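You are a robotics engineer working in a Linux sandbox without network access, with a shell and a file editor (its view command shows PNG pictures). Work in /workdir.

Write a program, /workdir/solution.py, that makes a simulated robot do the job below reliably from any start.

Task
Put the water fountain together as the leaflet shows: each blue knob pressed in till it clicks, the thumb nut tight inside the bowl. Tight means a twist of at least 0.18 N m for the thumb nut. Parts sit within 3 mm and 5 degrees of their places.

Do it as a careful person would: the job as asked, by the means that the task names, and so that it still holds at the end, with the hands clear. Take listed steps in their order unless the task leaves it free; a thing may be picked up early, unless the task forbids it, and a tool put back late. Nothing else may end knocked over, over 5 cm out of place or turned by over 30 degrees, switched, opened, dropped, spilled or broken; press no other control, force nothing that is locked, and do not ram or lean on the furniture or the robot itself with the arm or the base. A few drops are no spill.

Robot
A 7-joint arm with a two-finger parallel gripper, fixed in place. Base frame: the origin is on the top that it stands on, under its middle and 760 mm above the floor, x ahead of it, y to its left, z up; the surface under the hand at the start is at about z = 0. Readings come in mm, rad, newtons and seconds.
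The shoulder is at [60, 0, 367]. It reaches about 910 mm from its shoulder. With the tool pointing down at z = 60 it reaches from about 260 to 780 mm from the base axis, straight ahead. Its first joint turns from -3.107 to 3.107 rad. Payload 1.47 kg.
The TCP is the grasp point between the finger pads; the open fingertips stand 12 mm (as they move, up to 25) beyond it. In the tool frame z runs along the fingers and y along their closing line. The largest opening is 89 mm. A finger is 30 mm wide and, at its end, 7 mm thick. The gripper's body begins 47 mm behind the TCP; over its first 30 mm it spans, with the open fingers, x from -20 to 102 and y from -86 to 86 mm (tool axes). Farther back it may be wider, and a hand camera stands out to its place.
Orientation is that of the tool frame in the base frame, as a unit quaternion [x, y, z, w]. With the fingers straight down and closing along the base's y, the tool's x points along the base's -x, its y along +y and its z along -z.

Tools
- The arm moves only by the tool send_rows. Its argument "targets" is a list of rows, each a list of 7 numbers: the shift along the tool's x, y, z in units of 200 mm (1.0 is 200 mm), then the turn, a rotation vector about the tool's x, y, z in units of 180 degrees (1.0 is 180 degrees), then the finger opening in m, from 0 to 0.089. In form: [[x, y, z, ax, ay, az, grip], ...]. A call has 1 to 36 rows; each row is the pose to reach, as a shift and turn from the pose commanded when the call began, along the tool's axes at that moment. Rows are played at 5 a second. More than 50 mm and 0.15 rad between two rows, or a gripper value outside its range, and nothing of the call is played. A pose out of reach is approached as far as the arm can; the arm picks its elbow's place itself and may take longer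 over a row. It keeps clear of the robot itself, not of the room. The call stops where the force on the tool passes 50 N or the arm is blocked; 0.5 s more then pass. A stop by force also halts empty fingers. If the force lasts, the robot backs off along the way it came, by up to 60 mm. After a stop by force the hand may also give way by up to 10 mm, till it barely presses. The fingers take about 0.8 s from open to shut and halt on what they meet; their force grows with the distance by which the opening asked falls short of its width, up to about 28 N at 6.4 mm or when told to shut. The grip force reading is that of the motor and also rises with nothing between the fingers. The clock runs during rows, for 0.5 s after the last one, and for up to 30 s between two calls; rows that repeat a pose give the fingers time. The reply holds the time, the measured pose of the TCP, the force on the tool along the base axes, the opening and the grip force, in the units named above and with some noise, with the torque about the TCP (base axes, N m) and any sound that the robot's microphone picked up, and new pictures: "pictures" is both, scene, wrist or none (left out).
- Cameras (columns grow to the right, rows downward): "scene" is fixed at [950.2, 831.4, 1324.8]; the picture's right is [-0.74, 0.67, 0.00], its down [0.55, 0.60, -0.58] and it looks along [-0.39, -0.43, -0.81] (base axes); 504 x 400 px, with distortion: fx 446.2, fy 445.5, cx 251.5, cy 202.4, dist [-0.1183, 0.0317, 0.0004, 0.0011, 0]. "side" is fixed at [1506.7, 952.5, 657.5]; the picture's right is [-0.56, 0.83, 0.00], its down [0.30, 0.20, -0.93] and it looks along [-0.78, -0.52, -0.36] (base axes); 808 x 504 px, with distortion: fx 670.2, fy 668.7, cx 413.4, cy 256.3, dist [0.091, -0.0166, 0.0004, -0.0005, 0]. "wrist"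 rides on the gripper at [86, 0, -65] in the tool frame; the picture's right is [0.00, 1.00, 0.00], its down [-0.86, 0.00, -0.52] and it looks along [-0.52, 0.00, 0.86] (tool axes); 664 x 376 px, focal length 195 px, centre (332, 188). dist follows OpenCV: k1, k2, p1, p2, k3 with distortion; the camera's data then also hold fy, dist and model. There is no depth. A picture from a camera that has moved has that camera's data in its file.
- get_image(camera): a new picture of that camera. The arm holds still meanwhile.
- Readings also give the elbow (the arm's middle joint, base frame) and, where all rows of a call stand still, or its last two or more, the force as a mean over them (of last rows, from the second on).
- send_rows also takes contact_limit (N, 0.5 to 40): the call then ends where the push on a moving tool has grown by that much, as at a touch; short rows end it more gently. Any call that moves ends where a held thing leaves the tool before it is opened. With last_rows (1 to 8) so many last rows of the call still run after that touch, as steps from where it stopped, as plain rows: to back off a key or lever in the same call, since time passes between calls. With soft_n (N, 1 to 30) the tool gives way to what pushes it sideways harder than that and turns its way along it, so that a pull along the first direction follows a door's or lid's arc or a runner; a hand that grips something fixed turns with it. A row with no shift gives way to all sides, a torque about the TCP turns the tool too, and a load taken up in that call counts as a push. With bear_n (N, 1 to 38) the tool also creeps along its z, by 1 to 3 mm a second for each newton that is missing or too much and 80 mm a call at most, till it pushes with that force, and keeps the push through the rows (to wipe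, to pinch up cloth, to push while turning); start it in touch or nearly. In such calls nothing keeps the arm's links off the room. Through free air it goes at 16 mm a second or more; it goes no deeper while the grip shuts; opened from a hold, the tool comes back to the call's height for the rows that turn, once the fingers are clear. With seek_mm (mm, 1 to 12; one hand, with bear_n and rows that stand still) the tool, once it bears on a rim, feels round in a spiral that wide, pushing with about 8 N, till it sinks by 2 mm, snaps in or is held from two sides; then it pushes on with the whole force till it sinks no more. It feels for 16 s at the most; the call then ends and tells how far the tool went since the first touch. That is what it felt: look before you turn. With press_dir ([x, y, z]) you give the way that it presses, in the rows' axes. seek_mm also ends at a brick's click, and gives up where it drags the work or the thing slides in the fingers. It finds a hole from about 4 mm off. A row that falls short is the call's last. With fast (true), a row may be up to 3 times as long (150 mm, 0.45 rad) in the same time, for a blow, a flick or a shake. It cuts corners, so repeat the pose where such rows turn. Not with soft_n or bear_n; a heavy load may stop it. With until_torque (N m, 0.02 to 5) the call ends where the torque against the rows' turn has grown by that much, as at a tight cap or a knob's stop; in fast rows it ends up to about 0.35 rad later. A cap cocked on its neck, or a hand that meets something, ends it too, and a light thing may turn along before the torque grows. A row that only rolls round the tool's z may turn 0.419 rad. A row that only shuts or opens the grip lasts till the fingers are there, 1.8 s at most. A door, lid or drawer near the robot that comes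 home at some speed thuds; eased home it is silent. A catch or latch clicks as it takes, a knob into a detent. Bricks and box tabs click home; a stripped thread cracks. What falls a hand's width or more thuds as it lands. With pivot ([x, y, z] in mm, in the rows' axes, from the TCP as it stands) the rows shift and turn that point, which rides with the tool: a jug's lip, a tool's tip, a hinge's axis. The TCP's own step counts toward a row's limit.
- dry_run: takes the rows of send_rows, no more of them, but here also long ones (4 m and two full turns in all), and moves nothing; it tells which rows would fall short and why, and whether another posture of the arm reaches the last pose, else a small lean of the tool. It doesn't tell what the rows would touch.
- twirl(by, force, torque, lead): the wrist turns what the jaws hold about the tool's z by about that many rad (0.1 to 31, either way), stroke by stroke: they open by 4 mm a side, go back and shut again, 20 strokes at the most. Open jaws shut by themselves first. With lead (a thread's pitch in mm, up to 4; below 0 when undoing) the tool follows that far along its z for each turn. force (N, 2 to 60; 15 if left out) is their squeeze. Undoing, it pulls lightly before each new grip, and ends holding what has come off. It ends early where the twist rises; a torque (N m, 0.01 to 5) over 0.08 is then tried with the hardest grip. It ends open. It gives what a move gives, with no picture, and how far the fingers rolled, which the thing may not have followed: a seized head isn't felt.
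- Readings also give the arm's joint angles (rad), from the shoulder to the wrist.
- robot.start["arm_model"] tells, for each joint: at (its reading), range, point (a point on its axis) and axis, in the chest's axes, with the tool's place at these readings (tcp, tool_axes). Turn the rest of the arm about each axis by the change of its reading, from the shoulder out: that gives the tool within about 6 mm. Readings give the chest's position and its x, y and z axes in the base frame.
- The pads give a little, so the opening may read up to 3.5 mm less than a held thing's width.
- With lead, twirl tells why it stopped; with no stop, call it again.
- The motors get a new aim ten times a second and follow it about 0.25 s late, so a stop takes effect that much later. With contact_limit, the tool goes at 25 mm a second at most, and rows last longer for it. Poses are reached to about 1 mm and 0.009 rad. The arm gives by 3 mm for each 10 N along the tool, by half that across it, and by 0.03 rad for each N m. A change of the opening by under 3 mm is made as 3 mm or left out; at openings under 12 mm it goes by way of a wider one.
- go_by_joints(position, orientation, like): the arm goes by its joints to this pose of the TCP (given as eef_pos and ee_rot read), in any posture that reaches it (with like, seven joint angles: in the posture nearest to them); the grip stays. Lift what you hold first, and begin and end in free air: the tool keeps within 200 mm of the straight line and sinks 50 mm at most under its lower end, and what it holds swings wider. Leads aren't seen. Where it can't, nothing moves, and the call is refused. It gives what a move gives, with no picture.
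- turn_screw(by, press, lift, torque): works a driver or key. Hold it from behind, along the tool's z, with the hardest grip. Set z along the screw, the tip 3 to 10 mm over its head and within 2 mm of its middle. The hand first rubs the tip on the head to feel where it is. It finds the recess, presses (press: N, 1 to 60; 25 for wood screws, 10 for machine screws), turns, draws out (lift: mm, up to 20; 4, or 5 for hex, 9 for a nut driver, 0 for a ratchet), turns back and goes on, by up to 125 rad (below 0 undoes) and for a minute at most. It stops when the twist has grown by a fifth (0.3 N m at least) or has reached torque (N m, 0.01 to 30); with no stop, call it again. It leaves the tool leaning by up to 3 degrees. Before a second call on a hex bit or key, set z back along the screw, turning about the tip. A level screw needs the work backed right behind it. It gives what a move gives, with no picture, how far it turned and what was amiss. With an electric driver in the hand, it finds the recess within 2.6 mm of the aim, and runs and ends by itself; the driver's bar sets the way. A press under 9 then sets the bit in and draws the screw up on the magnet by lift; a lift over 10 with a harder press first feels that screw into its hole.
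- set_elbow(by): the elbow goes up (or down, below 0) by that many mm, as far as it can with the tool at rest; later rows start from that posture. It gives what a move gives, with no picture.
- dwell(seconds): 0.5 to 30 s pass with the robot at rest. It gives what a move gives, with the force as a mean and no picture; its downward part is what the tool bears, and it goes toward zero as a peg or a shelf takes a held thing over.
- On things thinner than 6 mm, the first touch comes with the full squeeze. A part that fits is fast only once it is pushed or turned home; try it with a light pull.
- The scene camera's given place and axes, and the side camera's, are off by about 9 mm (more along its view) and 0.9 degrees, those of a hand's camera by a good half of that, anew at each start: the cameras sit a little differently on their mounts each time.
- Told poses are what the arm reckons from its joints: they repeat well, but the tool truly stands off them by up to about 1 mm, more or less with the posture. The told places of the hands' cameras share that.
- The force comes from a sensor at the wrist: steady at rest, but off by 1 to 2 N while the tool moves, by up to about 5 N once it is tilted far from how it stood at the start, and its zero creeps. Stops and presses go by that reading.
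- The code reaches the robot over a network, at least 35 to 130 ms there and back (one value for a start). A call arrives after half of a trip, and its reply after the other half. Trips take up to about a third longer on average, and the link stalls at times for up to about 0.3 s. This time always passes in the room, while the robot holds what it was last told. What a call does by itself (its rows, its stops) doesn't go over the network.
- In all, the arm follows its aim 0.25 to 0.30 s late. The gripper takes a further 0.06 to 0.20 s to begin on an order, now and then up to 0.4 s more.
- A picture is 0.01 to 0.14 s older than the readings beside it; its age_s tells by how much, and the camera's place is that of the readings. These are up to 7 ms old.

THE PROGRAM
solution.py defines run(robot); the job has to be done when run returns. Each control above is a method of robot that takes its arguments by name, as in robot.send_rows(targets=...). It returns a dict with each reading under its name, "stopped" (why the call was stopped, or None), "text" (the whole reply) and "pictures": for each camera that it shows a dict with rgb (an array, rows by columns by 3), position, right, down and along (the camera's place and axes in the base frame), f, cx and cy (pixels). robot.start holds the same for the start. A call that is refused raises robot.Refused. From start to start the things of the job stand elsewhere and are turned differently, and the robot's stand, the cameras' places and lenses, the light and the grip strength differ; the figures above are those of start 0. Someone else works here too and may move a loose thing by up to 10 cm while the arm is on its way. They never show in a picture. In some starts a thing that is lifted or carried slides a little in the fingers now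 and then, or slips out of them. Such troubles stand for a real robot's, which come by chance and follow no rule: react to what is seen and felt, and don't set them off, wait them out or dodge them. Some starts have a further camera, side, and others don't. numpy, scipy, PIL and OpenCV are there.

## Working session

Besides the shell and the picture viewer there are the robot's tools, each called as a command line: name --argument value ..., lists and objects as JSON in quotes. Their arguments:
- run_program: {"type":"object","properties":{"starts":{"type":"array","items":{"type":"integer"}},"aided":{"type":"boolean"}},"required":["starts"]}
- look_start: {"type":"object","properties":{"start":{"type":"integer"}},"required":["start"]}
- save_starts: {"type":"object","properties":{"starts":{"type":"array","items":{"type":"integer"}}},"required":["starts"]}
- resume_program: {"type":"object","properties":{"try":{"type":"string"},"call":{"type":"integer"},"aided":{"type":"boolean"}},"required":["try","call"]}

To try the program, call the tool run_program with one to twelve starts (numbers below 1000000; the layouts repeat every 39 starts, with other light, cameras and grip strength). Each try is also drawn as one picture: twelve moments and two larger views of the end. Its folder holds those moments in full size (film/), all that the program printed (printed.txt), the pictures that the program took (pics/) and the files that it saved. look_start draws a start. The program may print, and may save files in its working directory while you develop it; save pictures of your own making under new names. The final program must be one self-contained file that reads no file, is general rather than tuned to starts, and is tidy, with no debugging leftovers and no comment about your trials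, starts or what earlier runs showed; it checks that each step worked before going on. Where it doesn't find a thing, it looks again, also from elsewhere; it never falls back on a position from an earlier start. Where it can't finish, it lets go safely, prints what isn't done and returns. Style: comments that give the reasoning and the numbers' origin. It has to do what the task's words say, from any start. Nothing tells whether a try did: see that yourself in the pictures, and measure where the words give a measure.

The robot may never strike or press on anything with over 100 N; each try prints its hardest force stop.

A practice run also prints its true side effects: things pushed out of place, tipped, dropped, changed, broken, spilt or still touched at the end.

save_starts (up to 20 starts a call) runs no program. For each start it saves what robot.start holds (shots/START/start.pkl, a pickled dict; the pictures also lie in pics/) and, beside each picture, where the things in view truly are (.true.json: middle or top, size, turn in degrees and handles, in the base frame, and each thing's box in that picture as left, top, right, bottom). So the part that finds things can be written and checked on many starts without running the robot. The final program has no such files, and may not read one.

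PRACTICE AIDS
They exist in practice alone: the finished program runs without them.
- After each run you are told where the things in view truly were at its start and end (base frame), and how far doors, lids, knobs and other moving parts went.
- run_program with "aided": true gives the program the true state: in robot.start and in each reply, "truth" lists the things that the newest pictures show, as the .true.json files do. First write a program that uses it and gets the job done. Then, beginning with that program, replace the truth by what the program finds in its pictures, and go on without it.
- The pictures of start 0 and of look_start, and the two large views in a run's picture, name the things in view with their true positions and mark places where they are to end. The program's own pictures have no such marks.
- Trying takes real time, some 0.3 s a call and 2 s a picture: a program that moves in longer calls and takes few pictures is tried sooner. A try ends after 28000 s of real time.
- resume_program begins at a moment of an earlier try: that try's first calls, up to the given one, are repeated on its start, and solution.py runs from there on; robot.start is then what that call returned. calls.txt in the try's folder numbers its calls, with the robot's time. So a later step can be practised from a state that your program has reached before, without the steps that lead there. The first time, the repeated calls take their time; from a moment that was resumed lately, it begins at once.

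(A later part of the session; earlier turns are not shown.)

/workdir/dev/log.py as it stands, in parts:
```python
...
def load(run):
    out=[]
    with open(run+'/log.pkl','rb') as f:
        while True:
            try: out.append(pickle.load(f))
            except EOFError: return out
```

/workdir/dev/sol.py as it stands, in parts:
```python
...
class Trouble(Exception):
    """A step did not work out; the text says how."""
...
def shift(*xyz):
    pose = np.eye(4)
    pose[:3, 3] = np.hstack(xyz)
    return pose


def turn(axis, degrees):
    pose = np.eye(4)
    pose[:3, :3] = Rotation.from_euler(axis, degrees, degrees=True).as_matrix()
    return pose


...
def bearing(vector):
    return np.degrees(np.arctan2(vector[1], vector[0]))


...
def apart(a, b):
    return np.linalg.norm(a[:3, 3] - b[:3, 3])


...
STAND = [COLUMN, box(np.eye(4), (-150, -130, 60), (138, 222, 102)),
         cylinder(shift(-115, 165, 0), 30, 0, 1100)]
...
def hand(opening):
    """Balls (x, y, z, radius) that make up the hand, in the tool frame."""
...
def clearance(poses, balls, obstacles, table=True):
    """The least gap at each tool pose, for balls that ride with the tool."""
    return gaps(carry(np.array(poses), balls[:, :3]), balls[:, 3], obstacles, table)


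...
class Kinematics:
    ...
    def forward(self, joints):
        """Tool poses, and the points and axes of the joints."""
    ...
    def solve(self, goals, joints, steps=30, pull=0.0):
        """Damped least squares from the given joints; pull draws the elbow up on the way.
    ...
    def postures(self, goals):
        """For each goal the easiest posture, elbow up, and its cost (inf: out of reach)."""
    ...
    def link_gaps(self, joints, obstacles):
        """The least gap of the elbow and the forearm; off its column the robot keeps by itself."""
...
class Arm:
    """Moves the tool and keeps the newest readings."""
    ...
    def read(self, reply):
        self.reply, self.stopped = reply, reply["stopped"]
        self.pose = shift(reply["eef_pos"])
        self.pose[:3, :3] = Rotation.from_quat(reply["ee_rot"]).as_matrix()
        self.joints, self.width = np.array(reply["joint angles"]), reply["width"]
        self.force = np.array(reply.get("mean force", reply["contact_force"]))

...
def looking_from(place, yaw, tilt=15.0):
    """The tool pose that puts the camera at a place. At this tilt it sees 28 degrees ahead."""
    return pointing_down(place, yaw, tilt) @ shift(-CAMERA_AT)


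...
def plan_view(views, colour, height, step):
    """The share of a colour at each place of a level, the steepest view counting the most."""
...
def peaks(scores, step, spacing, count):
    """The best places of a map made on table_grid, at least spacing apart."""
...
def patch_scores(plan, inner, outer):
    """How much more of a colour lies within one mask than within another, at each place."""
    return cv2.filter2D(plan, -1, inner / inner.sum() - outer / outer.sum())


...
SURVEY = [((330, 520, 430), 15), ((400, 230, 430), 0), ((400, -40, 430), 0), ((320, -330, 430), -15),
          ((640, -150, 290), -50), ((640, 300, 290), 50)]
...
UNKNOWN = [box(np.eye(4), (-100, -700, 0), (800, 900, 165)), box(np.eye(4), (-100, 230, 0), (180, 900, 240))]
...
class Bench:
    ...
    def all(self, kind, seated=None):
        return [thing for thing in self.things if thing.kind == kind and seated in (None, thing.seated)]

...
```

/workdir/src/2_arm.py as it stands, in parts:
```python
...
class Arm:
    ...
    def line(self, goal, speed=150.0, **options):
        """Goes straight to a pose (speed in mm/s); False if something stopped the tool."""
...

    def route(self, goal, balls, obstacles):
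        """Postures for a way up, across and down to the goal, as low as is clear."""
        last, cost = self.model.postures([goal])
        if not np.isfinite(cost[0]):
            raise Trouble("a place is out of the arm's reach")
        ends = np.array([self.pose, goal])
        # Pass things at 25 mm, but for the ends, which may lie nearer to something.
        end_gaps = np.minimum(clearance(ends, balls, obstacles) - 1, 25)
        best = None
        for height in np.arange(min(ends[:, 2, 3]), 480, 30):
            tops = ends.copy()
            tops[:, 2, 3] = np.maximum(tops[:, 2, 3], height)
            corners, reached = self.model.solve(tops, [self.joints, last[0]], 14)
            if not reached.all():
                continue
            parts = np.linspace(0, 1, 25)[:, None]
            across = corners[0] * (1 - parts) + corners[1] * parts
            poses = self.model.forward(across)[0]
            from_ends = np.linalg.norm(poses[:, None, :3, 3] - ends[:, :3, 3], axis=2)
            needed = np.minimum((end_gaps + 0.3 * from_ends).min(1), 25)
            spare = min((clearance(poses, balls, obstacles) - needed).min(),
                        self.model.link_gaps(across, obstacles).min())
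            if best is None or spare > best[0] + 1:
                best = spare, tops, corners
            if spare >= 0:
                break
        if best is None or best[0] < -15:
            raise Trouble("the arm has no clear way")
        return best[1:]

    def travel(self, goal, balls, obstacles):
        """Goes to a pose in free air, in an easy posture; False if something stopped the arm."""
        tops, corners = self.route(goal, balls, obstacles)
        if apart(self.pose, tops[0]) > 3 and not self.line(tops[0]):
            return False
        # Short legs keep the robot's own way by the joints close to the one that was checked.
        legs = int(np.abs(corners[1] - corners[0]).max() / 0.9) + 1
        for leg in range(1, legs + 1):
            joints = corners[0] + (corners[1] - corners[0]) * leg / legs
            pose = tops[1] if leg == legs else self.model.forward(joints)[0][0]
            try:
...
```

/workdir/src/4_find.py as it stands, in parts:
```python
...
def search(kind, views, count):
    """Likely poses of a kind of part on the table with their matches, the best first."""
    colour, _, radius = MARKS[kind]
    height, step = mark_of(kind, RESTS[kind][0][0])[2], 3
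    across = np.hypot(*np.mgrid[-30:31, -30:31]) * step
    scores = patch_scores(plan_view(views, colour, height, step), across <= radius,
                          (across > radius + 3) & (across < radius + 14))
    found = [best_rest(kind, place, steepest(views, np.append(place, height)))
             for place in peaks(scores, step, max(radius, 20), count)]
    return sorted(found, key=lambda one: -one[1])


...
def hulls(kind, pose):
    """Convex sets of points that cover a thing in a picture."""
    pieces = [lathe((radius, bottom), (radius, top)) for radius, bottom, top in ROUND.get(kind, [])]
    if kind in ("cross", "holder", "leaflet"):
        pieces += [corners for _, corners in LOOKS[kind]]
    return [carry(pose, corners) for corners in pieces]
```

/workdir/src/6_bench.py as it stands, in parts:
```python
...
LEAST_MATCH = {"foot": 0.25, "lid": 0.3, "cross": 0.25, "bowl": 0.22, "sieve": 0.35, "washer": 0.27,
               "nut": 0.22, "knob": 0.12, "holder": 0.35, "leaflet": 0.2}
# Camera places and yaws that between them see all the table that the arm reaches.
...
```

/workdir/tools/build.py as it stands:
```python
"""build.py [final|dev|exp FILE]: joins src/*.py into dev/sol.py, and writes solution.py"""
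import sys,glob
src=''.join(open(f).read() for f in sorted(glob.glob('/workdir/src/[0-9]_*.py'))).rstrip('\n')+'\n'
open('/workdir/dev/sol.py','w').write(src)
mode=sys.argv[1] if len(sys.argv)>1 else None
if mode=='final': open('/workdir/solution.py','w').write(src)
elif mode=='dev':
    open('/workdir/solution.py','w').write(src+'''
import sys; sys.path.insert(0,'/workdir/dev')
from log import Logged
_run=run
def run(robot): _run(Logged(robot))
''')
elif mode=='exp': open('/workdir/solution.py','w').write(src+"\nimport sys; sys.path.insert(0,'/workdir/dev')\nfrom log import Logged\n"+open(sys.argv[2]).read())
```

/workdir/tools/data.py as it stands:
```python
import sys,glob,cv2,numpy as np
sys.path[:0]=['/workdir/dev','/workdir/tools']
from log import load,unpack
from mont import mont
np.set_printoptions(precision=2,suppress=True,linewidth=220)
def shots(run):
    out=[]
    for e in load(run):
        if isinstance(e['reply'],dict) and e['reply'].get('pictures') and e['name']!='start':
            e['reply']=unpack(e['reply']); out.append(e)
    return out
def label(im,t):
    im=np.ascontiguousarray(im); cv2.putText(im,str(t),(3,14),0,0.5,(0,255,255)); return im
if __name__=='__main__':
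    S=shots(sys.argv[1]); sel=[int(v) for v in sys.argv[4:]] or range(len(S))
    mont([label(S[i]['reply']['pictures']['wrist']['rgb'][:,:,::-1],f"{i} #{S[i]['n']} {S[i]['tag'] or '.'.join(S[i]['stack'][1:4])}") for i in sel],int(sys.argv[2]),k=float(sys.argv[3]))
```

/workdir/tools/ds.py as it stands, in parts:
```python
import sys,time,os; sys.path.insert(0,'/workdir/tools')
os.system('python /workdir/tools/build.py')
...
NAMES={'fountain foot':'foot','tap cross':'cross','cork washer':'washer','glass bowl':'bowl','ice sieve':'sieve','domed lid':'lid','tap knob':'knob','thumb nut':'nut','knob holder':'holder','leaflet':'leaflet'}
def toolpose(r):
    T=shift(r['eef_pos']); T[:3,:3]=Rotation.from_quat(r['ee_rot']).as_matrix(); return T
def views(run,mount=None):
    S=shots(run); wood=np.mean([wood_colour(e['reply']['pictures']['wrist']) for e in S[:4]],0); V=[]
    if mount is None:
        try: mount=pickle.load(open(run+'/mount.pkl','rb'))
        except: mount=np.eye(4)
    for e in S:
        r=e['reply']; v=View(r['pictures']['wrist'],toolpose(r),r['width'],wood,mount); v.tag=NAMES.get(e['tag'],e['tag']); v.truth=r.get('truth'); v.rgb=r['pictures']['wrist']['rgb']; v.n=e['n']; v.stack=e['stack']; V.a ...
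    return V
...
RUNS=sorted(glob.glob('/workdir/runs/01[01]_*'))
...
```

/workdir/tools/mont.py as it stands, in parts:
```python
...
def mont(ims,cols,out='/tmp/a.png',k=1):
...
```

View /tmp/a.png

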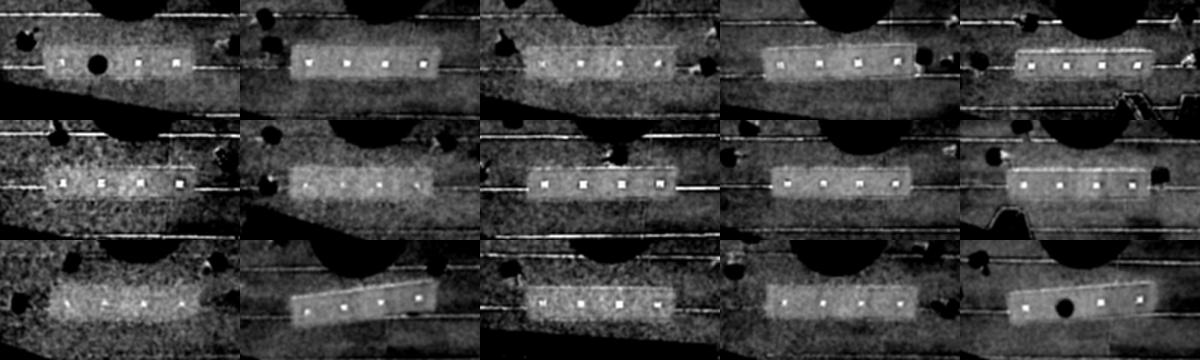

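```bash
cd /workdir; cat > /tmp/t5.py <<'E'
import sys; sys.path.insert(0,'/workdir/tools')
from ds import *
run=[r for r in RUNS if r.endswith('48')][0]
V=views(run); S=[v for v in V if v.tag in('survey','foot','table')]; S=S[:4]+S[-3:]
P=plan_view(S,'grey',37,3)
across = np.hypot(*np.mgrid[-30:31, -30:31]) * 3
sc=patch_scores(P,across<=20,(across>23)&(across<34))
print([(p,round(float(sc[int((p[0]+80)/3),int((p[1]+700)/3)]),2)) for p in peaks(sc,3,20,12)])
g=lambda a:(np.clip(a,0,1)*255).astype(np.uint8)
mont([g(P)[::-1,::-1],g(sc)[::-1,::-1]]+[x for v in S[2:4] for x in (v.rgb[:,:,::-1],g(v.levels['grey']*.6+.1))],2)
E
python /tmp/t5.py
```

```text
[(array([778.,  14.]), 0.65), (array([778.,  35.]), 0.62), (array([ 577., -565.]), 0.46), (array([265., 533.]), 0.43), (array([ 616., -190.]), 0.43), (array([ 676., -160.]), 0.42), (array([319., 461.]), 0.41), (array([ 385., -166.]), 0.4), (array([271., 212.]), 0.34), (array([ 559., -574.]), 0.33), (array([ -80., -547.]), 0.33), (array([ 634., -181.]), 0.32)]
```

View /tmp/a.png

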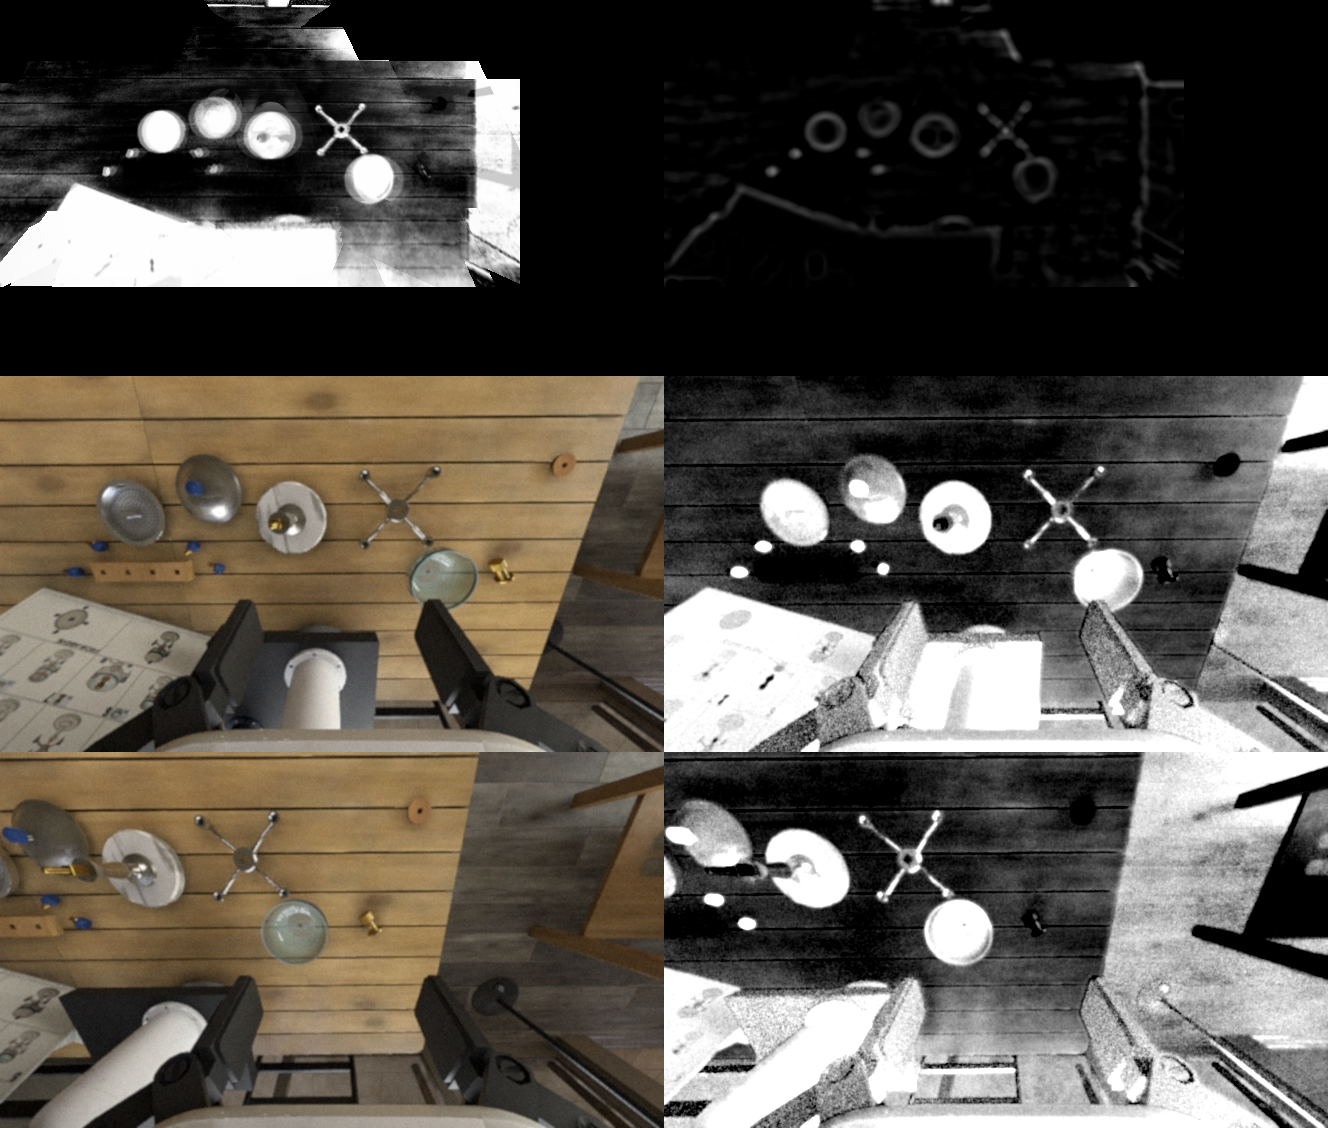

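```bash
cd /workdir; python - <<'E'
def sub(f,a,b):
    s=open(f).read(); assert s.count(a)==1,(f,a,s.count(a)); open(f,'w').write(s.replace(a,b))
sub('src/4_find.py','''    across = np.hypot(*np.mgrid[-30:31, -30:31]) * step
    scores = patch_scores(plan_view(views, colour, height, step), across <= radius,
                          (across > radius + 3) & (across < radius + 14))
''','''    x, y = np.mgrid[-33:34, -33:34] * step
    across, plan = np.hypot(x, y), plan_view(views, colour, height, step)
    masks = [(across <= radius, (across > radius + 3) & (across < radius + 14))]
    if kind == "cross":                 # its hub alone is too like any grey corner
        asides = [np.abs(np.dstack([x, y]) @ turn("z", yaw)[:2, :2]).min(2) for yaw in range(0, 90, 5)]
        masks = [((aside < 5) & (across < 98), (np.abs(aside - 16) < 4) & (across < 98)) for aside in asides]
    scores = np.max([patch_scores(plan, inner, outer) for inner, outer in masks], 0)
''')
sub('src/4_find.py','''    if kind in ("cross", "holder", "leaflet"):
''','''    if kind in ("cross", "leaflet"):
''')
sub('src/4_find.py','''    """Convex sets of points that cover a thing in a picture."""''','''    """Convex sets of points that cover a thing in a picture; the flat holder hides nothing."""''')
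sub('src/6_bench.py','''"holder": 0.35''','''"holder": 0.28''')
E
python /tmp/t4.py | cut -c1-150 | grep -v '\[\]' | head; python tools/build.py dev
```

```text
(no output)
```

run_program --starts '[2]' --aided true

```text
start 2: the program ran to its end; ended at 17 s after 10 calls; force stops 0; side effects: none; picture: runs/012_start2/film.png
truly, at the start (base frame, mm): fountain foot middle [381.0, 150.0, 80.0], turned 94.0 degrees; tap cross middle [424.0, -53.0, 19.0], turned 151.0 degrees; cork washer middle [382.0, -336.0, 4.0], turned -137.0 degrees; glass bowl middle [245.0, -180.0, 38.0], turned 90.0 degrees; ice sieve middle [385.0, 475.0, 16.0], turned 90.0 degrees; domed lid middle [423.0, 323.0, 33.0], turned 94.0 degrees; tap knob middle [296.0, 346.0, 12.0], turned 47.0 degrees; tap knob middle [297.0, 298.0, 12.0], turned -175.0 degrees; tap knob middle [382.0, 591.0, 12.0], turned -15.0 degrees; tap knob middle [329.0, 579.0, 12.0], turned 14.0 degrees; thumb nut middle [232.0, -362.0, 16.0], turned 125.0 degrees
truly, at the end (base frame, mm): fountain foot middle [381.0, 150.0, 80.0], turned 94.0 degrees; tap cross middle [424.0, -53.0, 19.0], turned 151.0 degrees; cork washer middle [382.0, -336.0, 4.0], turned -137.0 degrees; glass bowl middle [245.0, -180.0, 38.0], turned 90.0 degrees; ice sieve middle [385.0, 475.0, 16.0], turned 90.0 degrees; domed lid middle [423.0, 323.0, 33.0], turned 94.0 degrees; tap knob middle [296.0, 346.0, 12.0], turned 47.0 degrees; tap knob middle [297.0, 298.0, 12.0], turned -175.0 degrees; tap knob middle [382.0, 591.0, 12.0], turned -15.0 degrees; tap knob middle [329.0, 579.0, 12.0], turned 14.0 degrees; thumb nut middle [232.0, -362.0, 16.0], turned 125.0 degrees
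Not done: the arm has no clear way
```

```bash
cd /workdir; cat > /tmp/t6.py <<'E'
import sys; sys.path.insert(0,'/workdir/tools')
from ds import *
L=load('runs/012_start2'); print([(e['name'],e['stack'][-2:]) for e in L][-3:])
class R: start=L[0]['reply']
A=Arm(R); A.read(L[-1]['reply']); print(A.pose[:3,3],A.joints)
for pl,y in SURVEY[4:]:
    g=looking_from(pl,y); q,c=A.model.postures([g]); print(g[:3,3],q,c,A.model.link_gaps(q,STAND+UNKNOWN),clearance([g],hand(89),STAND+UNKNOWN), A.model.forward(q)[1][0])
E
python /tmp/t6.py
```

```text
[('go_by_joints', ['go', 'travel']), ('go_by_joints', ['go', 'travel']), ('send_rows', ['look', 'send'])]
[334.  -40.2 344.6] [-0.17 -0.96 -0.01  2.79  0.04  1.05 -0.19]
[597.42 -99.25 204.96] [[-0.14  0.3  -0.    2.1  -0.32  0.57  0.99]] [0.07] [207.53] [24.47] [[ 59.9    0.1  367.  ]
 [ 59.9    0.1  367.  ]
 [145.65 -11.78 646.9 ]
 [195.33 -18.95 631.44]
 [481.76 -60.26 432.53]
 [481.76 -60.26 432.53]
 [572.51 -69.65 349.67]]
[597.42 249.25 204.96] [[ 0.4   0.41  0.01  1.95  0.21  0.56 -0.63]] [0.03] [202.46] [24.47] [[ 59.9    0.1  367.  ]
 [ 59.9    0.1  367.  ]
 [167.49  45.82 635.65]
 [211.69  65.01 614.75]
 [483.99 183.72 427.46]
 [483.99 183.72 427.46]
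 [572.59 219.58 349.67]]
```

```bash
cd /workdir; cat >> /tmp/t6.py <<'E'
print([ (e['name'],e['reply']['eef_pos']) for e in L])
g=looking_from(*SURVEY[3]); q,c=A.model.postures([g]); print(g[:3,3],q,c)
print(A.model.solve(np.array([A.pose,g]),[A.joints,q[0]],14))
E
python /tmp/t6.py | tail -5
```

```text
 [572.59 219.58 349.67]]
[('start', [446.7, 120.9, 327.8]), ('go_by_joints', [447.8, 202.7, 395.0]), ('go_by_joints', [415.1, 306.7, 419.2]), ('go_by_joints', [353.3, 413.1, 397.4]), ('go_by_joints', [266.0, 502.9, 344.9]), ('send_rows', [266.0, 503.0, 344.7]), ('go_by_joints', [334.1, 230.1, 345.1]), ('send_rows', [334.0, 230.1, 345.1]), ('go_by_joints', [363.5, 80.9, 349.2]), ('go_by_joints', [333.7, -40.6, 344.4]), ('send_rows', [334.0, -40.2, 344.6])]
[ 256.01 -312.85  344.96] [[-1.1  -0.49 -0.01  2.51  0.23  0.96 -0.97]] [0.09]
(array([[-0.17, -0.96, -0.01,  2.79,  0.04,  1.05, -0.19],
       [-1.1 , -0.49, -0.01,  2.51,  0.23,  0.96, -0.97]]), array([ True,  True]))
```

```bash
cd /workdir; cat >> /tmp/t6.py <<'E'
for f in np.linspace(0,1,9):
    j=A.joints*(1-f)+q[0]*f; P=A.model.forward(j)[1][0]; print(P[2].round(),P[3].round(),A.model.link_gaps(j,STAND).round(), np.hypot(*(P[2,:2]-[-115,165])).round())
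print(L[0]['reply']['text'][:1500])
E
python /tmp/t6.py | tail -32; python - <<'E'
import cv2,numpy as np
a=cv2.imread('/workdir/shots/2/pics/000_scene.png'); b=cv2.imread('/workdir/start0/pics/000_side.png')
import glob
f=sorted(glob.glob('/workdir/runs/012_start2/film/*')); print(f)
cv2.imwrite('/tmp/a.png',cv2.imread(f[-2]))
E
```

```text
 [572.51 -69.65 349.67]]
[597.42 249.25 204.96] [[ 0.4   0.41  0.01  1.95  0.21  0.56 -0.63]] [0.03] [202.46] [24.47] [[ 59.9    0.1  367.  ]
 [ 59.9    0.1  367.  ]
 [167.49  45.82 635.65]
 [211.69  65.01 614.75]
 [483.99 183.72 427.46]
 [483.99 183.72 427.46]
 [572.59 219.58 349.67]]
[('start', [446.7, 120.9, 327.8]), ('go_by_joints', [447.8, 202.7, 395.0]), ('go_by_joints', [415.1, 306.7, 419.2]), ('go_by_joints', [353.3, 413.1, 397.4]), ('go_by_joints', [266.0, 502.9, 344.9]), ('send_rows', [266.0, 503.0, 344.7]), ('go_by_joints', [334.1, 230.1, 345.1]), ('send_rows', [334.0, 230.1, 345.1]), ('go_by_joints', [363.5, 80.9, 349.2]), ('go_by_joints', [333.7, -40.6, 344.4]), ('send_rows', [334.0, -40.2, 344.6])]
[ 256.01 -312.85  344.96] [[-1.1  -0.49 -0.01  2.51  0.23  0.96 -0.97]] [0.09]
(array([[-0.17, -0.96, -0.01,  2.79,  0.04,  1.05, -0.19],
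       [-1.1 , -0.49, -0.01,  2.51,  0.23,  0.96, -0.97]]), array([ True,  True]))
[-177.   40.  535.] [-147.   34.  578.] [20.] 140.0
[-161.   64.  549.] [-130.   54.  590.] [-3.] 111.0
[-142.   85.  562.] [-110.   71.  601.] [-21.] 84.0
[-120.  102.  575.] [-88.  83. 612.] [-29.] 63.0
[-97. 115. 586.] [-66.  91. 621.] [-26.] 53.0
[-73. 123. 597.] [-43.  95. 630.] [-14.] 59.0
[-48. 127. 608.] [-21.  94. 638.] [3.] 76.0
[-25. 127. 617.] [ -1.  90. 644.] [22.] 98.0
[ -3. 123. 626.] [ 18.  81. 650.] [42.] 120.0
t: 0.0
eef_pos: [446.7, 120.9, 327.8]
ee_rot: [0.0, 1.0, 0.0, 0.0]
contact_force: [0.0, 0.0, 0.0]
moment: [0.0, 0.0, 0.0]
width: 88.8
finger_force: 0.1
joint angles: [1.646, -0.618, -1.141, 2.229, -0.588, 1.258, -2.353]
elbow: [119.0, -148.0, 617.8]
chest position: [-0.1, 0.1, 367.0]
chest axes: [[1.0, 0.0, 0.0], [0.0, 1.0, 0.0], [0.0, 0.0, 1.0]]
['/workdir/runs/012_start2/film/00_0s.png', '/workdir/runs/012_start2/film/01_0s.png', '/workdir/runs/012_start2/film/02_6s.png', '/workdir/runs/012_start2/film/03_6s.png', '/workdir/runs/012_start2/film/04_6s.png', '/workdir/runs/012_start2/film/05_11s.png', '/workdir/runs/012_start2/film/06_11s.png', '/workdir/runs/012_start2/film/07_17s.png', '/workdir/runs/012_start2/film/08_17s.png', '/workdir/runs/012_start2/film/09_17s.png', '/workdir/runs/012_start2/film/10_17s.png', '/workdir/runs/012_start2/film/11_17s.png']
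```

View /workdir/start0/pics/000_side.png

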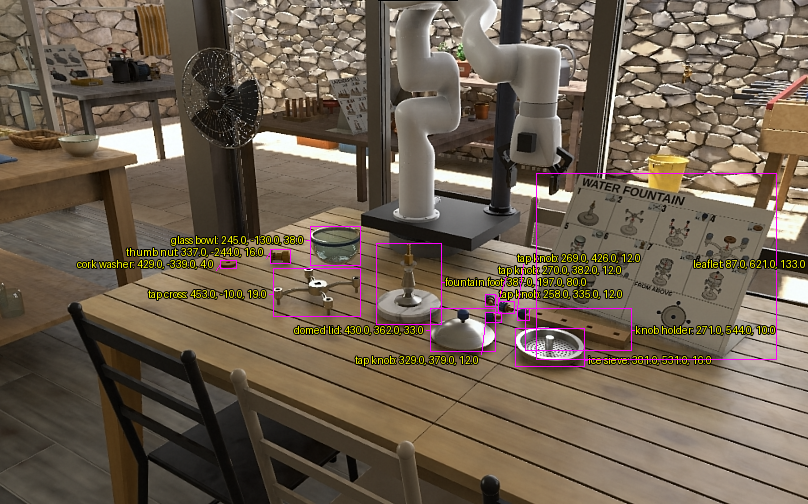

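```bash
cd /workdir; python - <<'E'
s=open('src/2_arm.py').read()
i=s.index('    def route(')
s=s[:i]+'''    def route(self, goal, balls, obstacles):
        """A way up, across and down to the goal, as low as is clear: two corners, and postures."""
        last, cost = self.model.postures([goal])
        if not np.isfinite(cost[0]):
            raise Trouble("a place is out of the arm's reach")
        ends = np.array([self.pose, goal])
        # Pass things at 25 mm, but for the ends, which may lie nearer to something.
        end_gaps = np.minimum(clearance(ends, balls, obstacles) - 1, 25)
        best = None
        # Stretching the arm on the way swings the elbow clear of the pole behind it.
        for height, stretch in itertools.product(np.arange(min(ends[:, 2, 3]), 520, 30), (0, 0.3, 0.6)):
            tops = ends.copy()
            tops[:, 2, 3] = np.maximum(tops[:, 2, 3], height)
            corners, reached = self.model.solve(tops, [self.joints, last[0]], 14)
            if not reached.all():
                continue
            middle = corners.mean(0) + stretch * np.array([0, 1, 0, -1, 0, 0, 0])
            across = np.vstack([np.linspace(corners[0], middle, 13), np.linspace(middle, corners[1], 13)[1:]])
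            poses = self.model.forward(across)[0]
            from_ends = np.linalg.norm(poses[:, None, :3, 3] - ends[:, :3, 3], axis=2)
            needed = np.minimum((end_gaps + 0.3 * from_ends).min(1), 25)
            spare = min((clearance(poses, balls, obstacles) - needed).min(),
                        self.model.link_gaps(across, obstacles).min())
            if best is None or spare > best[0] + 1:
                # Legs of up to 0.9 rad keep the robot's own way close to the one checked here.
                swing = np.abs(corners[1] - corners[0]).max()
                legs = 1 if swing < 0.9 and not stretch else 2 * int(swing / 1.8 + 1)
                best = spare, tops, across[24 // legs::24 // legs]
            if spare >= 0:
                break
        if best is None or best[0] < -15:
            raise Trouble("the arm has no clear way")
        return best[1:]

    def travel(self, goal, balls, obstacles):
        """Goes to a pose in free air, in an easy posture; False if something stopped the arm."""
        tops, postures = self.route(goal, balls, obstacles)
        if apart(self.pose, tops[0]) > 3 and not self.line(tops[0]):
            return False
        for joints, pose in zip(postures, [*self.model.forward(postures)[0][:-1], tops[1]]):
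            try:
                self.read(self.robot.go_by_joints(
                    position=pose[:3, 3].tolist(), like=joints.tolist(),
                    orientation=Rotation.from_matrix(pose[:3, :3]).as_quat().tolist()))
            except self.robot.Refused:
                self.line(pose)
            if self.stopped:
                return False
        if apart(self.pose, goal) > 3 and not self.line(goal):
            return False
        return apart(self.pose, goal) < 6
'''
open('src/2_arm.py','w').write(s)
E
python tools/build.py dev
```

```text
(no output)
```

run_program --starts '[2]' --aided true

```text
start 2: the program ran to its end; ended at 238 s after 93 calls; force stops 0; side effects: fountain knob is still touched; picture: runs/013_start2/film.png
truly, at the start (base frame, mm): fountain foot middle [381.0, 150.0, 80.0], turned 94.0 degrees; tap cross middle [424.0, -53.0, 19.0], turned 151.0 degrees; cork washer middle [382.0, -336.0, 4.0], turned -137.0 degrees; glass bowl middle [245.0, -180.0, 38.0], turned 90.0 degrees; ice sieve middle [385.0, 475.0, 16.0], turned 90.0 degrees; domed lid middle [423.0, 323.0, 33.0], turned 94.0 degrees; tap knob middle [296.0, 346.0, 12.0], turned 47.0 degrees; tap knob middle [297.0, 298.0, 12.0], turned -175.0 degrees; tap knob middle [382.0, 591.0, 12.0], turned -15.0 degrees; tap knob middle [329.0, 579.0, 12.0], turned 14.0 degrees; thumb nut middle [232.0, -362.0, 16.0], turned 125.0 degrees
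truly, at the end (base frame, mm): fountain foot middle [380.0, 150.0, 80.0], turned 93.0 degrees; tap cross middle [380.0, 150.0, 119.0], turned -177.0 degrees; cork washer middle [382.0, -336.0, 4.0], turned -137.0 degrees; glass bowl middle [245.0, -180.0, 38.0], turned 90.0 degrees; ice sieve middle [385.0, 475.0, 16.0], turned 90.0 degrees; domed lid middle [423.0, 323.0, 33.0], turned 94.0 degrees; tap knob middle [296.0, 346.0, 12.0], turned 47.0 degrees; tap knob middle [297.0, 298.0, 12.0], turned -175.0 degrees; tap knob middle [382.0, 591.0, 12.0], turned -15.0 degrees; tap knob middle [376.0, 244.0, 138.0], turned 36.0 degrees; thumb nut middle [232.0, -362.0, 16.0], turned 125.0 degrees; knob holder middle [260.0, 490.0, 10.0], turned 180.0 degrees
cross touch 16.6 [-1.25 -0.72 -1.92]
 seek -0.6
knob touch 8.1 [ 0.07  0.06 -0.24]
 press 14 -2.1 False
 press 20 -2.3 False
 press 26 -2.5 False
 press 32 -2.3 False
 press 38 -2.4 False
Not done: a knob did not click
```

```bash
cd /workdir; cat > tools/tr.py <<'E'
"""tr.py RUN from to: one line per call"""
import sys; sys.path.insert(0,'/workdir/tools')
from ds import *
def extra(r): return ' | '.join(l for l in r['text'].split('\n') if l and not l.startswith(('t:','eef_pos','ee_rot','contact_force','moment','width','finger_force','joint angles','elbow','chest','mean force','picture','truth')))
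def errs(e,kinds=None):
    out=[]
    r=e['reply']
    for k,p,seated,held in e['state']['things']:
        if kinds and k not in kinds and not held: continue
        if held: p=toolpose(r)@e['state']['hold']
        c=(p@shift(0,0,{'knob':17,'nut':24.5,'cross':19,'foot':80,'washer':4,'bowl':37.5,'sieve':16,'lid':32.5,'holder':10,'leaflet':0}[k]))[:3,3]
        L=[t for t in r.get('truth') or [] if NAMES[t['name']]==k]
        if not L: continue
        t=min(L,key=lambda t:np.linalg.norm(t['centre']-c))
        d=np.array(t['centre'])-c
        if np.linalg.norm(d)>150: continue
        s=f"{'*' if held else ''}{k}{d.round(1)} t{t['tilt']:.0f}"
        if k in('cross','foot'): s+=f" y{(t['yaw']-bearing(p[:3,0])+45)%90-45:.1f}"
        out.append(s)
    return ' '.join(out)
if __name__=='__main__':
    L=load(sys.argv[1]); a,b=int(sys.argv[2]),int(sys.argv[3]); kinds=sys.argv[4:] or ['foot']
    for e in L:
        if not a<=e['n']<=b: continue
        r=e['reply']
        if isinstance(r,str): print('REFUSED',r[:200]); continue
        o={k:v for k,v in e['kw'].items() if k not in('targets','position','orientation','like','press_dir','pictures')}
        print(e['n'],f"{r['t']:.0f}s",'.'.join(e['stack'][-3:]),o or '',np.array(r['eef_pos']).round(1),'F',np.array(r.get('mean force',r['contact_force'])).round(1),'w',r['width'],extra(r)[:230],errs(e,kinds) if r.get('pictures') and e['state'] else '')
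E
python tools/tr.py runs/013_start2 38 93 foot cross | grep -v 'go.travel' | cut -c1-420
```

```text
38 63s look_from.look.send  [390.2 152.9 204.8] F [-0.   0.1  0. ] w 88.8 joints allow a turn about the tool's z of: [4.712, -2.618] foot[-9.   0.8  0. ] t0 y4.0 cross[-8.1 -0.4  0. ] t0 y-0.3
41 76s take.jaws.send  [423.  -53.8 153.1] F [-0.   0.2 -0.1] w 58.0 joints allow a turn about the tool's z of: [3.491, -2.618] 
42 77s take.look.send  [423.  -53.8 153. ] F [-0.1  0.2 -0.1] w 58.0 joints allow a turn about the tool's z of: [3.491, -2.618] foot[ 0.5  0.6 -0. ] t0 y-0.5 cross[ 1.1  0.8 -0. ] t0 y-0.3
43 78s take.line.send  [423.3 -53.4 153.3] F [0.  0.1 0.2] w 58.0 joints allow a turn about the tool's z of: [3.491, -2.618] 
44 82s take.line.send {'contact_limit': 6} [422.2 -52.8  83.6] F [0.1 0.  0.2] w 58.0 joints allow a turn about the tool's z of: [4.363, -3.491] 
45 83s take.look.send  [422.2 -52.8  83.8] F [-0.   0.   0.3] w 58.0 joints allow a turn about the tool's z of: [4.363, -3.491] foot[ 0.5  0.6 -0. ] t0 y-0.5 cross[ 1.   0.3 -0. ] t0 y-0.3
46 84s take.line.send  [424.  -53.2  84. ] F [ 0.  -0.1  0.1] w 58.0 joints allow a turn about the tool's z of: [4.363, -3.491] 
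47 86s take.line.send {'contact_limit': 6} [423.1 -52.9  47.6] F [0.1 0.2 0.1] w 58.0 joints allow a turn about the tool's z of: [4.363, -3.491] 
48 88s take.jaws.send  [422.6 -53.4  47.8] F [-0.2  0.   0.8] w 44.0 joints allow a turn about the tool's z of: [4.363, -3.491] 
49 90s take.line.send  [422.4 -53.1 153.1] F [-0.1  0.1 -2.9] w 44.0 joints allow a turn about the tool's z of: [3.491, -2.618] 
51 94s seat.look.send  [380.4 149.4 229.5] F [ 0.  -0.  -2.9] w 44.0 joints allow a turn about the tool's z of: [3.665, -2.793] foot[ 0.5  0.6 -0. ] t0 y-0.5 *cross[0.6 1.5 0.9] t1 y-0.4
52 95s seat.line.send  [380.4 149.2 204.3] F [-0.1 -0.1 -2.8] w 44.0 joints allow a turn about the tool's z of: [4.014, -2.793] 
53 96s seat.look.send  [380.3 149.1 204.5] F [ 0.   0.1 -2.8] w 44.0 joints allow a turn about the tool's z of: [4.014, -2.793] foot[ 0.5  0.6 -0. ] t0 y-0.5 *cross[0.7 0.8 0.9] t1 y-0.3
54 100s seat.line.send {'contact_limit': 4} [380.  149.2 163.6] F [ 0.   0.1 -2.6] w 44.0 joints allow a turn about the tool's z of: [3.491, -2.618] | stopped in row 16: the force on the tool changed by as much as was asked; the commanded pose now lies on the row's line, as far along as the tool got 
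55 101s seat.rest.send  [380.5 149.5 164. ] F [-1.2 -0.7 -1.9] w 44.0 joints allow a turn about the tool's z of: [3.491, -2.618] foot[ 0.5  0.6 -0. ] t0 y-0.5 *cross[0.6 1.6 0.4] t0 y0.4
56 104s seat.press.send {'bear_n': 8, 'seek_mm': 4} [379.3 148.3 146.8] F [-1.5 -0.9  1.8] w 44.0 joints allow a turn about the tool's z of: [3.491, -2.618] | the tool went since the first touch: [-0.9, -1.1, -17.2] | stopped in row 10: it sank and bears again, or is held from two sides; the commanded pose is now the measured  
57 106s release.jaws.send  [379.6 148.7 146.7] F [-0.  -0.  -0.5] w 57.5 joints allow a turn about the tool's z of: [3.491, -2.618] 
58 108s release.line.send  [379.5 149.2 228.6] F [-0.2  0.1  0. ] w 57.5 joints allow a turn about the tool's z of: [3.665, -2.793] 
59 109s seat.look.send  [379.6 149.3 228.4] F [-0.  0. -0.] w 57.5 joints allow a turn about the tool's z of: [3.665, -2.793] foot[ 0.5  0.6 -0. ] t0 y-0.5 cross[ 0.5  0.6 -0. ] t0 y0.5
62 113s look_from.look.send  [380.9  99.  214.6] F [0.1 0.2 0. ] w 57.5 joints allow a turn about the tool's z of: [5.236, -2.269] foot[ 0.5  0.6 -0. ] t0 y-0.5 cross[ 0.5  0.6 -0. ] t0 y0.5
69 124s take.jaws.send  [308.  574.1 136.2] F [ 0.3  0.  -0. ] w 34.8 joints allow a turn about the tool's z of: [1.92, -4.887] 
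70 125s take.look.send  [308.  574.1 136.2] F [ 0.3  0.  -0. ] w 34.8 joints allow a turn about the tool's z of: [1.92, -4.887] foot[ 0.5  0.6 -0. ] t0 y-0.5 cross[ 1.8  0.6 -0. ] t0 y0.6
71 127s take.line.send  [307.  572.7 136.1] F [ 0.2 -0.2 -0.2] w 34.8 joints allow a turn about the tool's z of: [2.094, -4.887] 
72 130s take.line.send {'contact_limit': 6} [308.2 571.9  66.4] F [ 0.2  0.1 -0.1] w 34.8 joints allow a turn about the tool's z of: [2.269, -4.887] 
73 131s take.look.send  [308.2 571.5  66.3] F [0.3 0.  0. ] w 34.8 joints allow a turn about the tool's z of: [2.269, -4.887] foot[ 0.5  0.6 -0. ] t0 y-0.5 cross[ 1.8  0.6 -0. ] t0 y0.6
74 132s take.line.send  [307.9 571.9  66.1] F [ 0.2 -0.2  0. ] w 34.8 joints allow a turn about the tool's z of: [2.269, -4.887] 
75 134s take.line.send {'contact_limit': 6} [307.1 571.4  30.7] F [ 0.2 -0.2  0. ] w 34.8 joints allow a turn about the tool's z of: [2.269, -4.887] 
76 136s take.jaws.send  [307.3 571.4  31. ] F [ 0.3 -0.1  0.1] w 23.2 joints allow a turn about the tool's z of: [2.269, -4.887] 
77 138s take.line.send  [306.7 571.6 135.9] F [ 0.3  0.  -0.2] w 23.2 joints allow a turn about the tool's z of: [2.094, -4.887] 
78 140s travel.line.send  [306.9 570.9 225.6] F [ 0.4  0.  -0.5] w 23.2 joints allow a turn about the tool's z of: [2.094, -4.712] 
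81 144s travel.line.send  [388.2 252.7 211.2] F [0.3 0.3 0.1] w 23.2 joints allow a turn about the tool's z of: [3.84, -4.014] 
82 145s seat.look.send  [388.1 252.5 211.3] F [ 0.2  0.1 -0.2] w 23.2 joints allow a turn about the tool's z of: [3.84, -4.014] foot[ 0.5  0.6 -0. ] t0 y-0.5 cross[ 1.8  0.6 -0. ] t0 y0.6 *knob[ 0.2 -0.4 -1.3] t2
83 146s seat.line.send  [388.5 251.3 185.5] F [ 0.3 -0.1  0. ] w 23.2 joints allow a turn about the tool's z of: [3.84, -3.84] 
84 147s settle.line.send  [389.1 253.1 185.7] F [ 0.1  0.  -0.3] w 23.2 joints allow a turn about the tool's z of: [3.84, -3.84] 
85 148s settle.line.send  [388.1 252.1 186.2] F [ 0.1  0.2 -0.1] w 23.2 joints allow a turn about the tool's z of: [3.84, -3.84] 
86 149s seat.look.send  [388.3 252.2 186.3] F [ 0.2 -0.  -0.2] w 23.2 joints allow a turn about the tool's z of: [3.84, -3.84] foot[ 0.5  0.6 -0. ] t0 y-0.5 cross[ 1.8  0.6 -0. ] t0 y0.6 *knob[ 0.  -0.1 -1.3] t2
87 151s seat.line.send {'contact_limit': 4} [387.9 252.5 171.8] F [0.4 0.2 0. ] w 23.2 joints allow a turn about the tool's z of: [3.665, -3.84] | stopped in row 7: the force on the tool changed by as much as was asked; the commanded pose now lies on the row's line, as far along as the tool got 
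88 152s seat.rest.send  [388.1 252.5 172. ] F [ 0.1  0.1 -0.2] w 23.2 joints allow a turn about the tool's z of: [3.665, -3.84] foot[ 0.5  0.6 -0. ] t0 y-0.5 cross[ 1.8  0.6 -0. ] t0 y0.6 *knob[ 0.2  0.8 -2.1] t3
89 170s seat.press.send {'bear_n': 14, 'seek_mm': 3} [390.1 254.9 161.7] F [0.8 0.8 7.4] w 22.8 joints allow a turn about the tool's z of: [3.665, -3.84] | the tool went since the first touch: [0.9, 1.9, -1.1] 
90 187s seat.press.send {'bear_n': 20, 'seek_mm': 3} [390.5 256.5 161.6] F [-0.1 -1.6  7.8] w 22.8 joints allow a turn about the tool's z of: [3.665, -3.665] | the tool went since the first touch: [0.5, 1.4, -0.3] 
91 204s seat.press.send {'bear_n': 26, 'seek_mm': 3} [391.1 257.1 161.2] F [-0.4 -1.1  7.9] w 22.8 joints allow a turn about the tool's z of: [3.665, -3.665] | the tool went since the first touch: [0.6, 0.6, -0.4] 
92 221s seat.press.send {'bear_n': 32, 'seek_mm': 3} [391.5 257.1 161.4] F [-0.8 -2.2  7.8] w 22.8 joints allow a turn about the tool's z of: [3.665, -3.665] | the tool went since the first touch: [0.3, 0.0, 0.3] 
93 238s seat.press.send {'bear_n': 38, 'seek_mm': 3} [391.2 256.9 161.3] F [-1.1 -1.   7.8] w 22.8 joints allow a turn about the tool's z of: [3.84, -3.665] | the tool went since the first touch: [-0.4, -0.2, -0.1] 
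```

```bash
cd /workdir; cat > /tmp/t7.py <<'E'
import sys; sys.path.insert(0,'/workdir/tools')
from ds import *
L=load(sys.argv[1]); C=None
for e in L:
    r=e['reply']; T=toolpose(r)
    if e['name']=='go_by_joints':
        C=shift(e['kw']['position']); C[:3,:3]=Rotation.from_quat(e['kw']['orientation']).as_matrix()
    elif e['name']=='send_rows':
        w=np.array(e['kw']['targets'][-1]); S=shift(w[:3]*200); S[:3,:3]=Rotation.from_rotvec(w[3:6]*np.pi).as_matrix(); C=C@S
    if C is None or r['stopped'] or 'bear_n' in e['kw']: C=T.copy()
    if 38<=e['n']<89: print(e['n'],'.'.join(e['stack'][-3:]),(T[:3,3]-C[:3,3]).round(1),Rotation.from_matrix(T[:3,:3]@C[:3,:3].T).as_rotvec(degrees=True).round(2),np.array(r['joint angles']).round(2) if e['name']=='go_by_joints' else '')
E
python /tmp/t7.py runs/013_start2
```

```text
38 look_from.look.send [-0.2 -0.  -0.2] [ 0.21 -0.15 -0.06] 
39 take.go.travel [-0.5 -0.6 -0. ] [-0.01 -0.08  0.02] [ 0.14 -0.1  -0.04  2.66  0.21  0.55 -0.95]
40 take.go.travel [ 0.1 -0.1 -0.3] [ 0.34  0.05 -0.1 ] [-0.02  0.01 -0.13  2.62  0.02  0.52 -0.44]
41 take.jaws.send [ 0.1 -0.  -0.3] [-0.06 -0.36  0.01] 
42 take.look.send [ 0.1 -0.  -0.4] [-0.06 -0.36  0.01] 
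43 take.line.send [ 0.4 -0.2 -0.6] [-0.02  0.11 -0.06] 
44 take.line.send [-0.5  0.3 -0.4] [-0.11 -0.02 -0.12] 
45 take.look.send [-0.5  0.3 -0.2] [-0.1  -0.13 -0.01] 
46 take.line.send [0.2 0.2 0.3] [-0.18 -0.37 -0.03] 
47 take.line.send [ 0.3  0.3 -0.5] [ 0.16 -0.32 -0.06] 
48 take.jaws.send [-0.2 -0.2 -0.3] [-0.02  0.11 -0.05] 
49 take.line.send [-0.2  0.1 -0. ] [-0.02  0.11 -0.17] 
50 seat.go.travel [ 0.5 -0.8 -0.3] [ 0.1   0.05 -0.19] [ 0.42 -0.24  0.01  2.6   0.01  0.78 -0.44]
51 seat.look.send [-0.1  0.   0.1] [ 0.1   0.05 -0.08] 
52 seat.line.send [-0.2 -0.1 -0.1] [ 0.21  0.1  -0.16] 
53 seat.look.send [-0.3 -0.2  0.1] [ 0.21  0.1  -0.27] 
54 seat.line.send [0. 0. 0.] [0. 0. 0.] 
55 seat.rest.send [0.5 0.3 0.4] [-0.1   0.21 -0.  ] 
56 seat.press.send [0. 0. 0.] [0. 0. 0.] 
57 release.jaws.send [ 0.3  0.4 -0.1] [-0.05  0.1   0.  ] 
58 release.line.send [ 0.3  1.  -0.2] [ 0. -0.  0.] 
59 seat.look.send [ 0.4  1.1 -0.4] [ 0. -0.  0.] 
60 look_from.go.travel [ 0.4 -0.4  0.3] [0.04 0.16 0.02] [ 0.26 -0.26 -0.01  2.66  0.33  0.77 -1.21]
61 look_from.go.travel [ 0.3  0.3 -0.1] [ 0.15  0.18 -0.04] [ 0.12 -0.27 -0.03  2.71  0.64  0.77 -1.97]
62 look_from.look.send [ 0.4  0.1 -0.1] [-0.01  0.33 -0.01] 
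63 take.go.travel [0.4 0.7 0. ] [-0.08 -0.07 -0.11] [ 0.3  -0.11 -0.02  2.55  0.41  0.75 -1.35]
64 take.go.travel [-0.3  0.8 -0. ] [-0.13  0.09  0.42] [ 0.38  0.05  0.1   2.38  0.16  0.73 -0.73]
65 take.go.travel [0.2 0.1 0.2] [ 0.04 -0.1   0.23] [ 0.68  0.2  -0.01  2.22 -0.06  0.71 -0.12]
66 take.go.travel [ 0.4 -0.  -0.4] [-0.38  0.16  0.1 ] [ 0.9   0.36 -0.04  2.06 -0.28  0.7   0.49]
67 take.go.travel [-0.1  0.8  0.3] [ 0.03  0.2  -0.27] [ 1.1   0.52 -0.04  1.9  -0.5   0.67  1.1 ]
68 take.go.travel [-0.2 -0.4 -0.4] [0.03 0.04 0.1 ] [ 1.3   0.67 -0.04  1.74 -0.73  0.64  1.72]
69 take.jaws.send [-0.3 -0.2  0.1] [0.14 0.05 0.13] 
70 take.look.send [-0.3 -0.2  0.1] [0.14 0.05 0.13] 
71 take.line.send [-0.9  0.5  0.1] [ 0.23 -0.09  0.05] 
72 take.line.send [-0.1  0.6  0.5] [ 0.24 -0.25 -0.16] 
73 take.look.send [-0.1  0.2  0.4] [ 0.24 -0.25 -0.16] 
74 take.line.send [0.3 0.3 0.4] [0.02 0.15 0.17] 
75 take.line.send [-0.2 -0.   0. ] [-0.1   0.11 -0.09] 
76 take.jaws.send [ 0.  -0.   0.3] [ 0.02  0.02 -0.07] 
77 take.line.send [-0.6  0.1  0.2] [-0.1   0.11 -0.09] 
78 travel.line.send [-0.2 -0.4 -0.1] [-0.1   0.11 -0.09] 
79 seat.go.travel [ 0.3 -0.  -0.1] [0.14 0.37 0.07] [ 0.9   0.68  0.05  1.51 -0.34  1.41  0.75]
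80 seat.go.travel [ 0.2 -0.2 -0.2] [ 0.15  0.04 -0.02] [0.62 0.89 0.02 1.2  0.02 2.13 0.04]
81 travel.line.send [-0.1  0.2  0. ] [ 0.31  0.07 -0.04] 
82 seat.look.send [-0.2  0.   0.1] [ 0.31  0.07 -0.04] 
83 seat.line.send [-0.2 -0.8 -0.3] [-0.02 -0.04 -0.02] 
84 settle.line.send [ 0.4 -0.  -0.6] [ 0.13 -0.   -0.04] 
85 settle.line.send [-0.  -0.2 -0.3] [0.15 0.16 0.01] 
86 seat.look.send [ 0.2 -0.1 -0.2] [ 0.29  0.03 -0.06] 
87 seat.line.send [0. 0. 0.] [0. 0. 0.] 
88 seat.rest.send [0.2 0.  0.2] [0. 0. 0.] 
```

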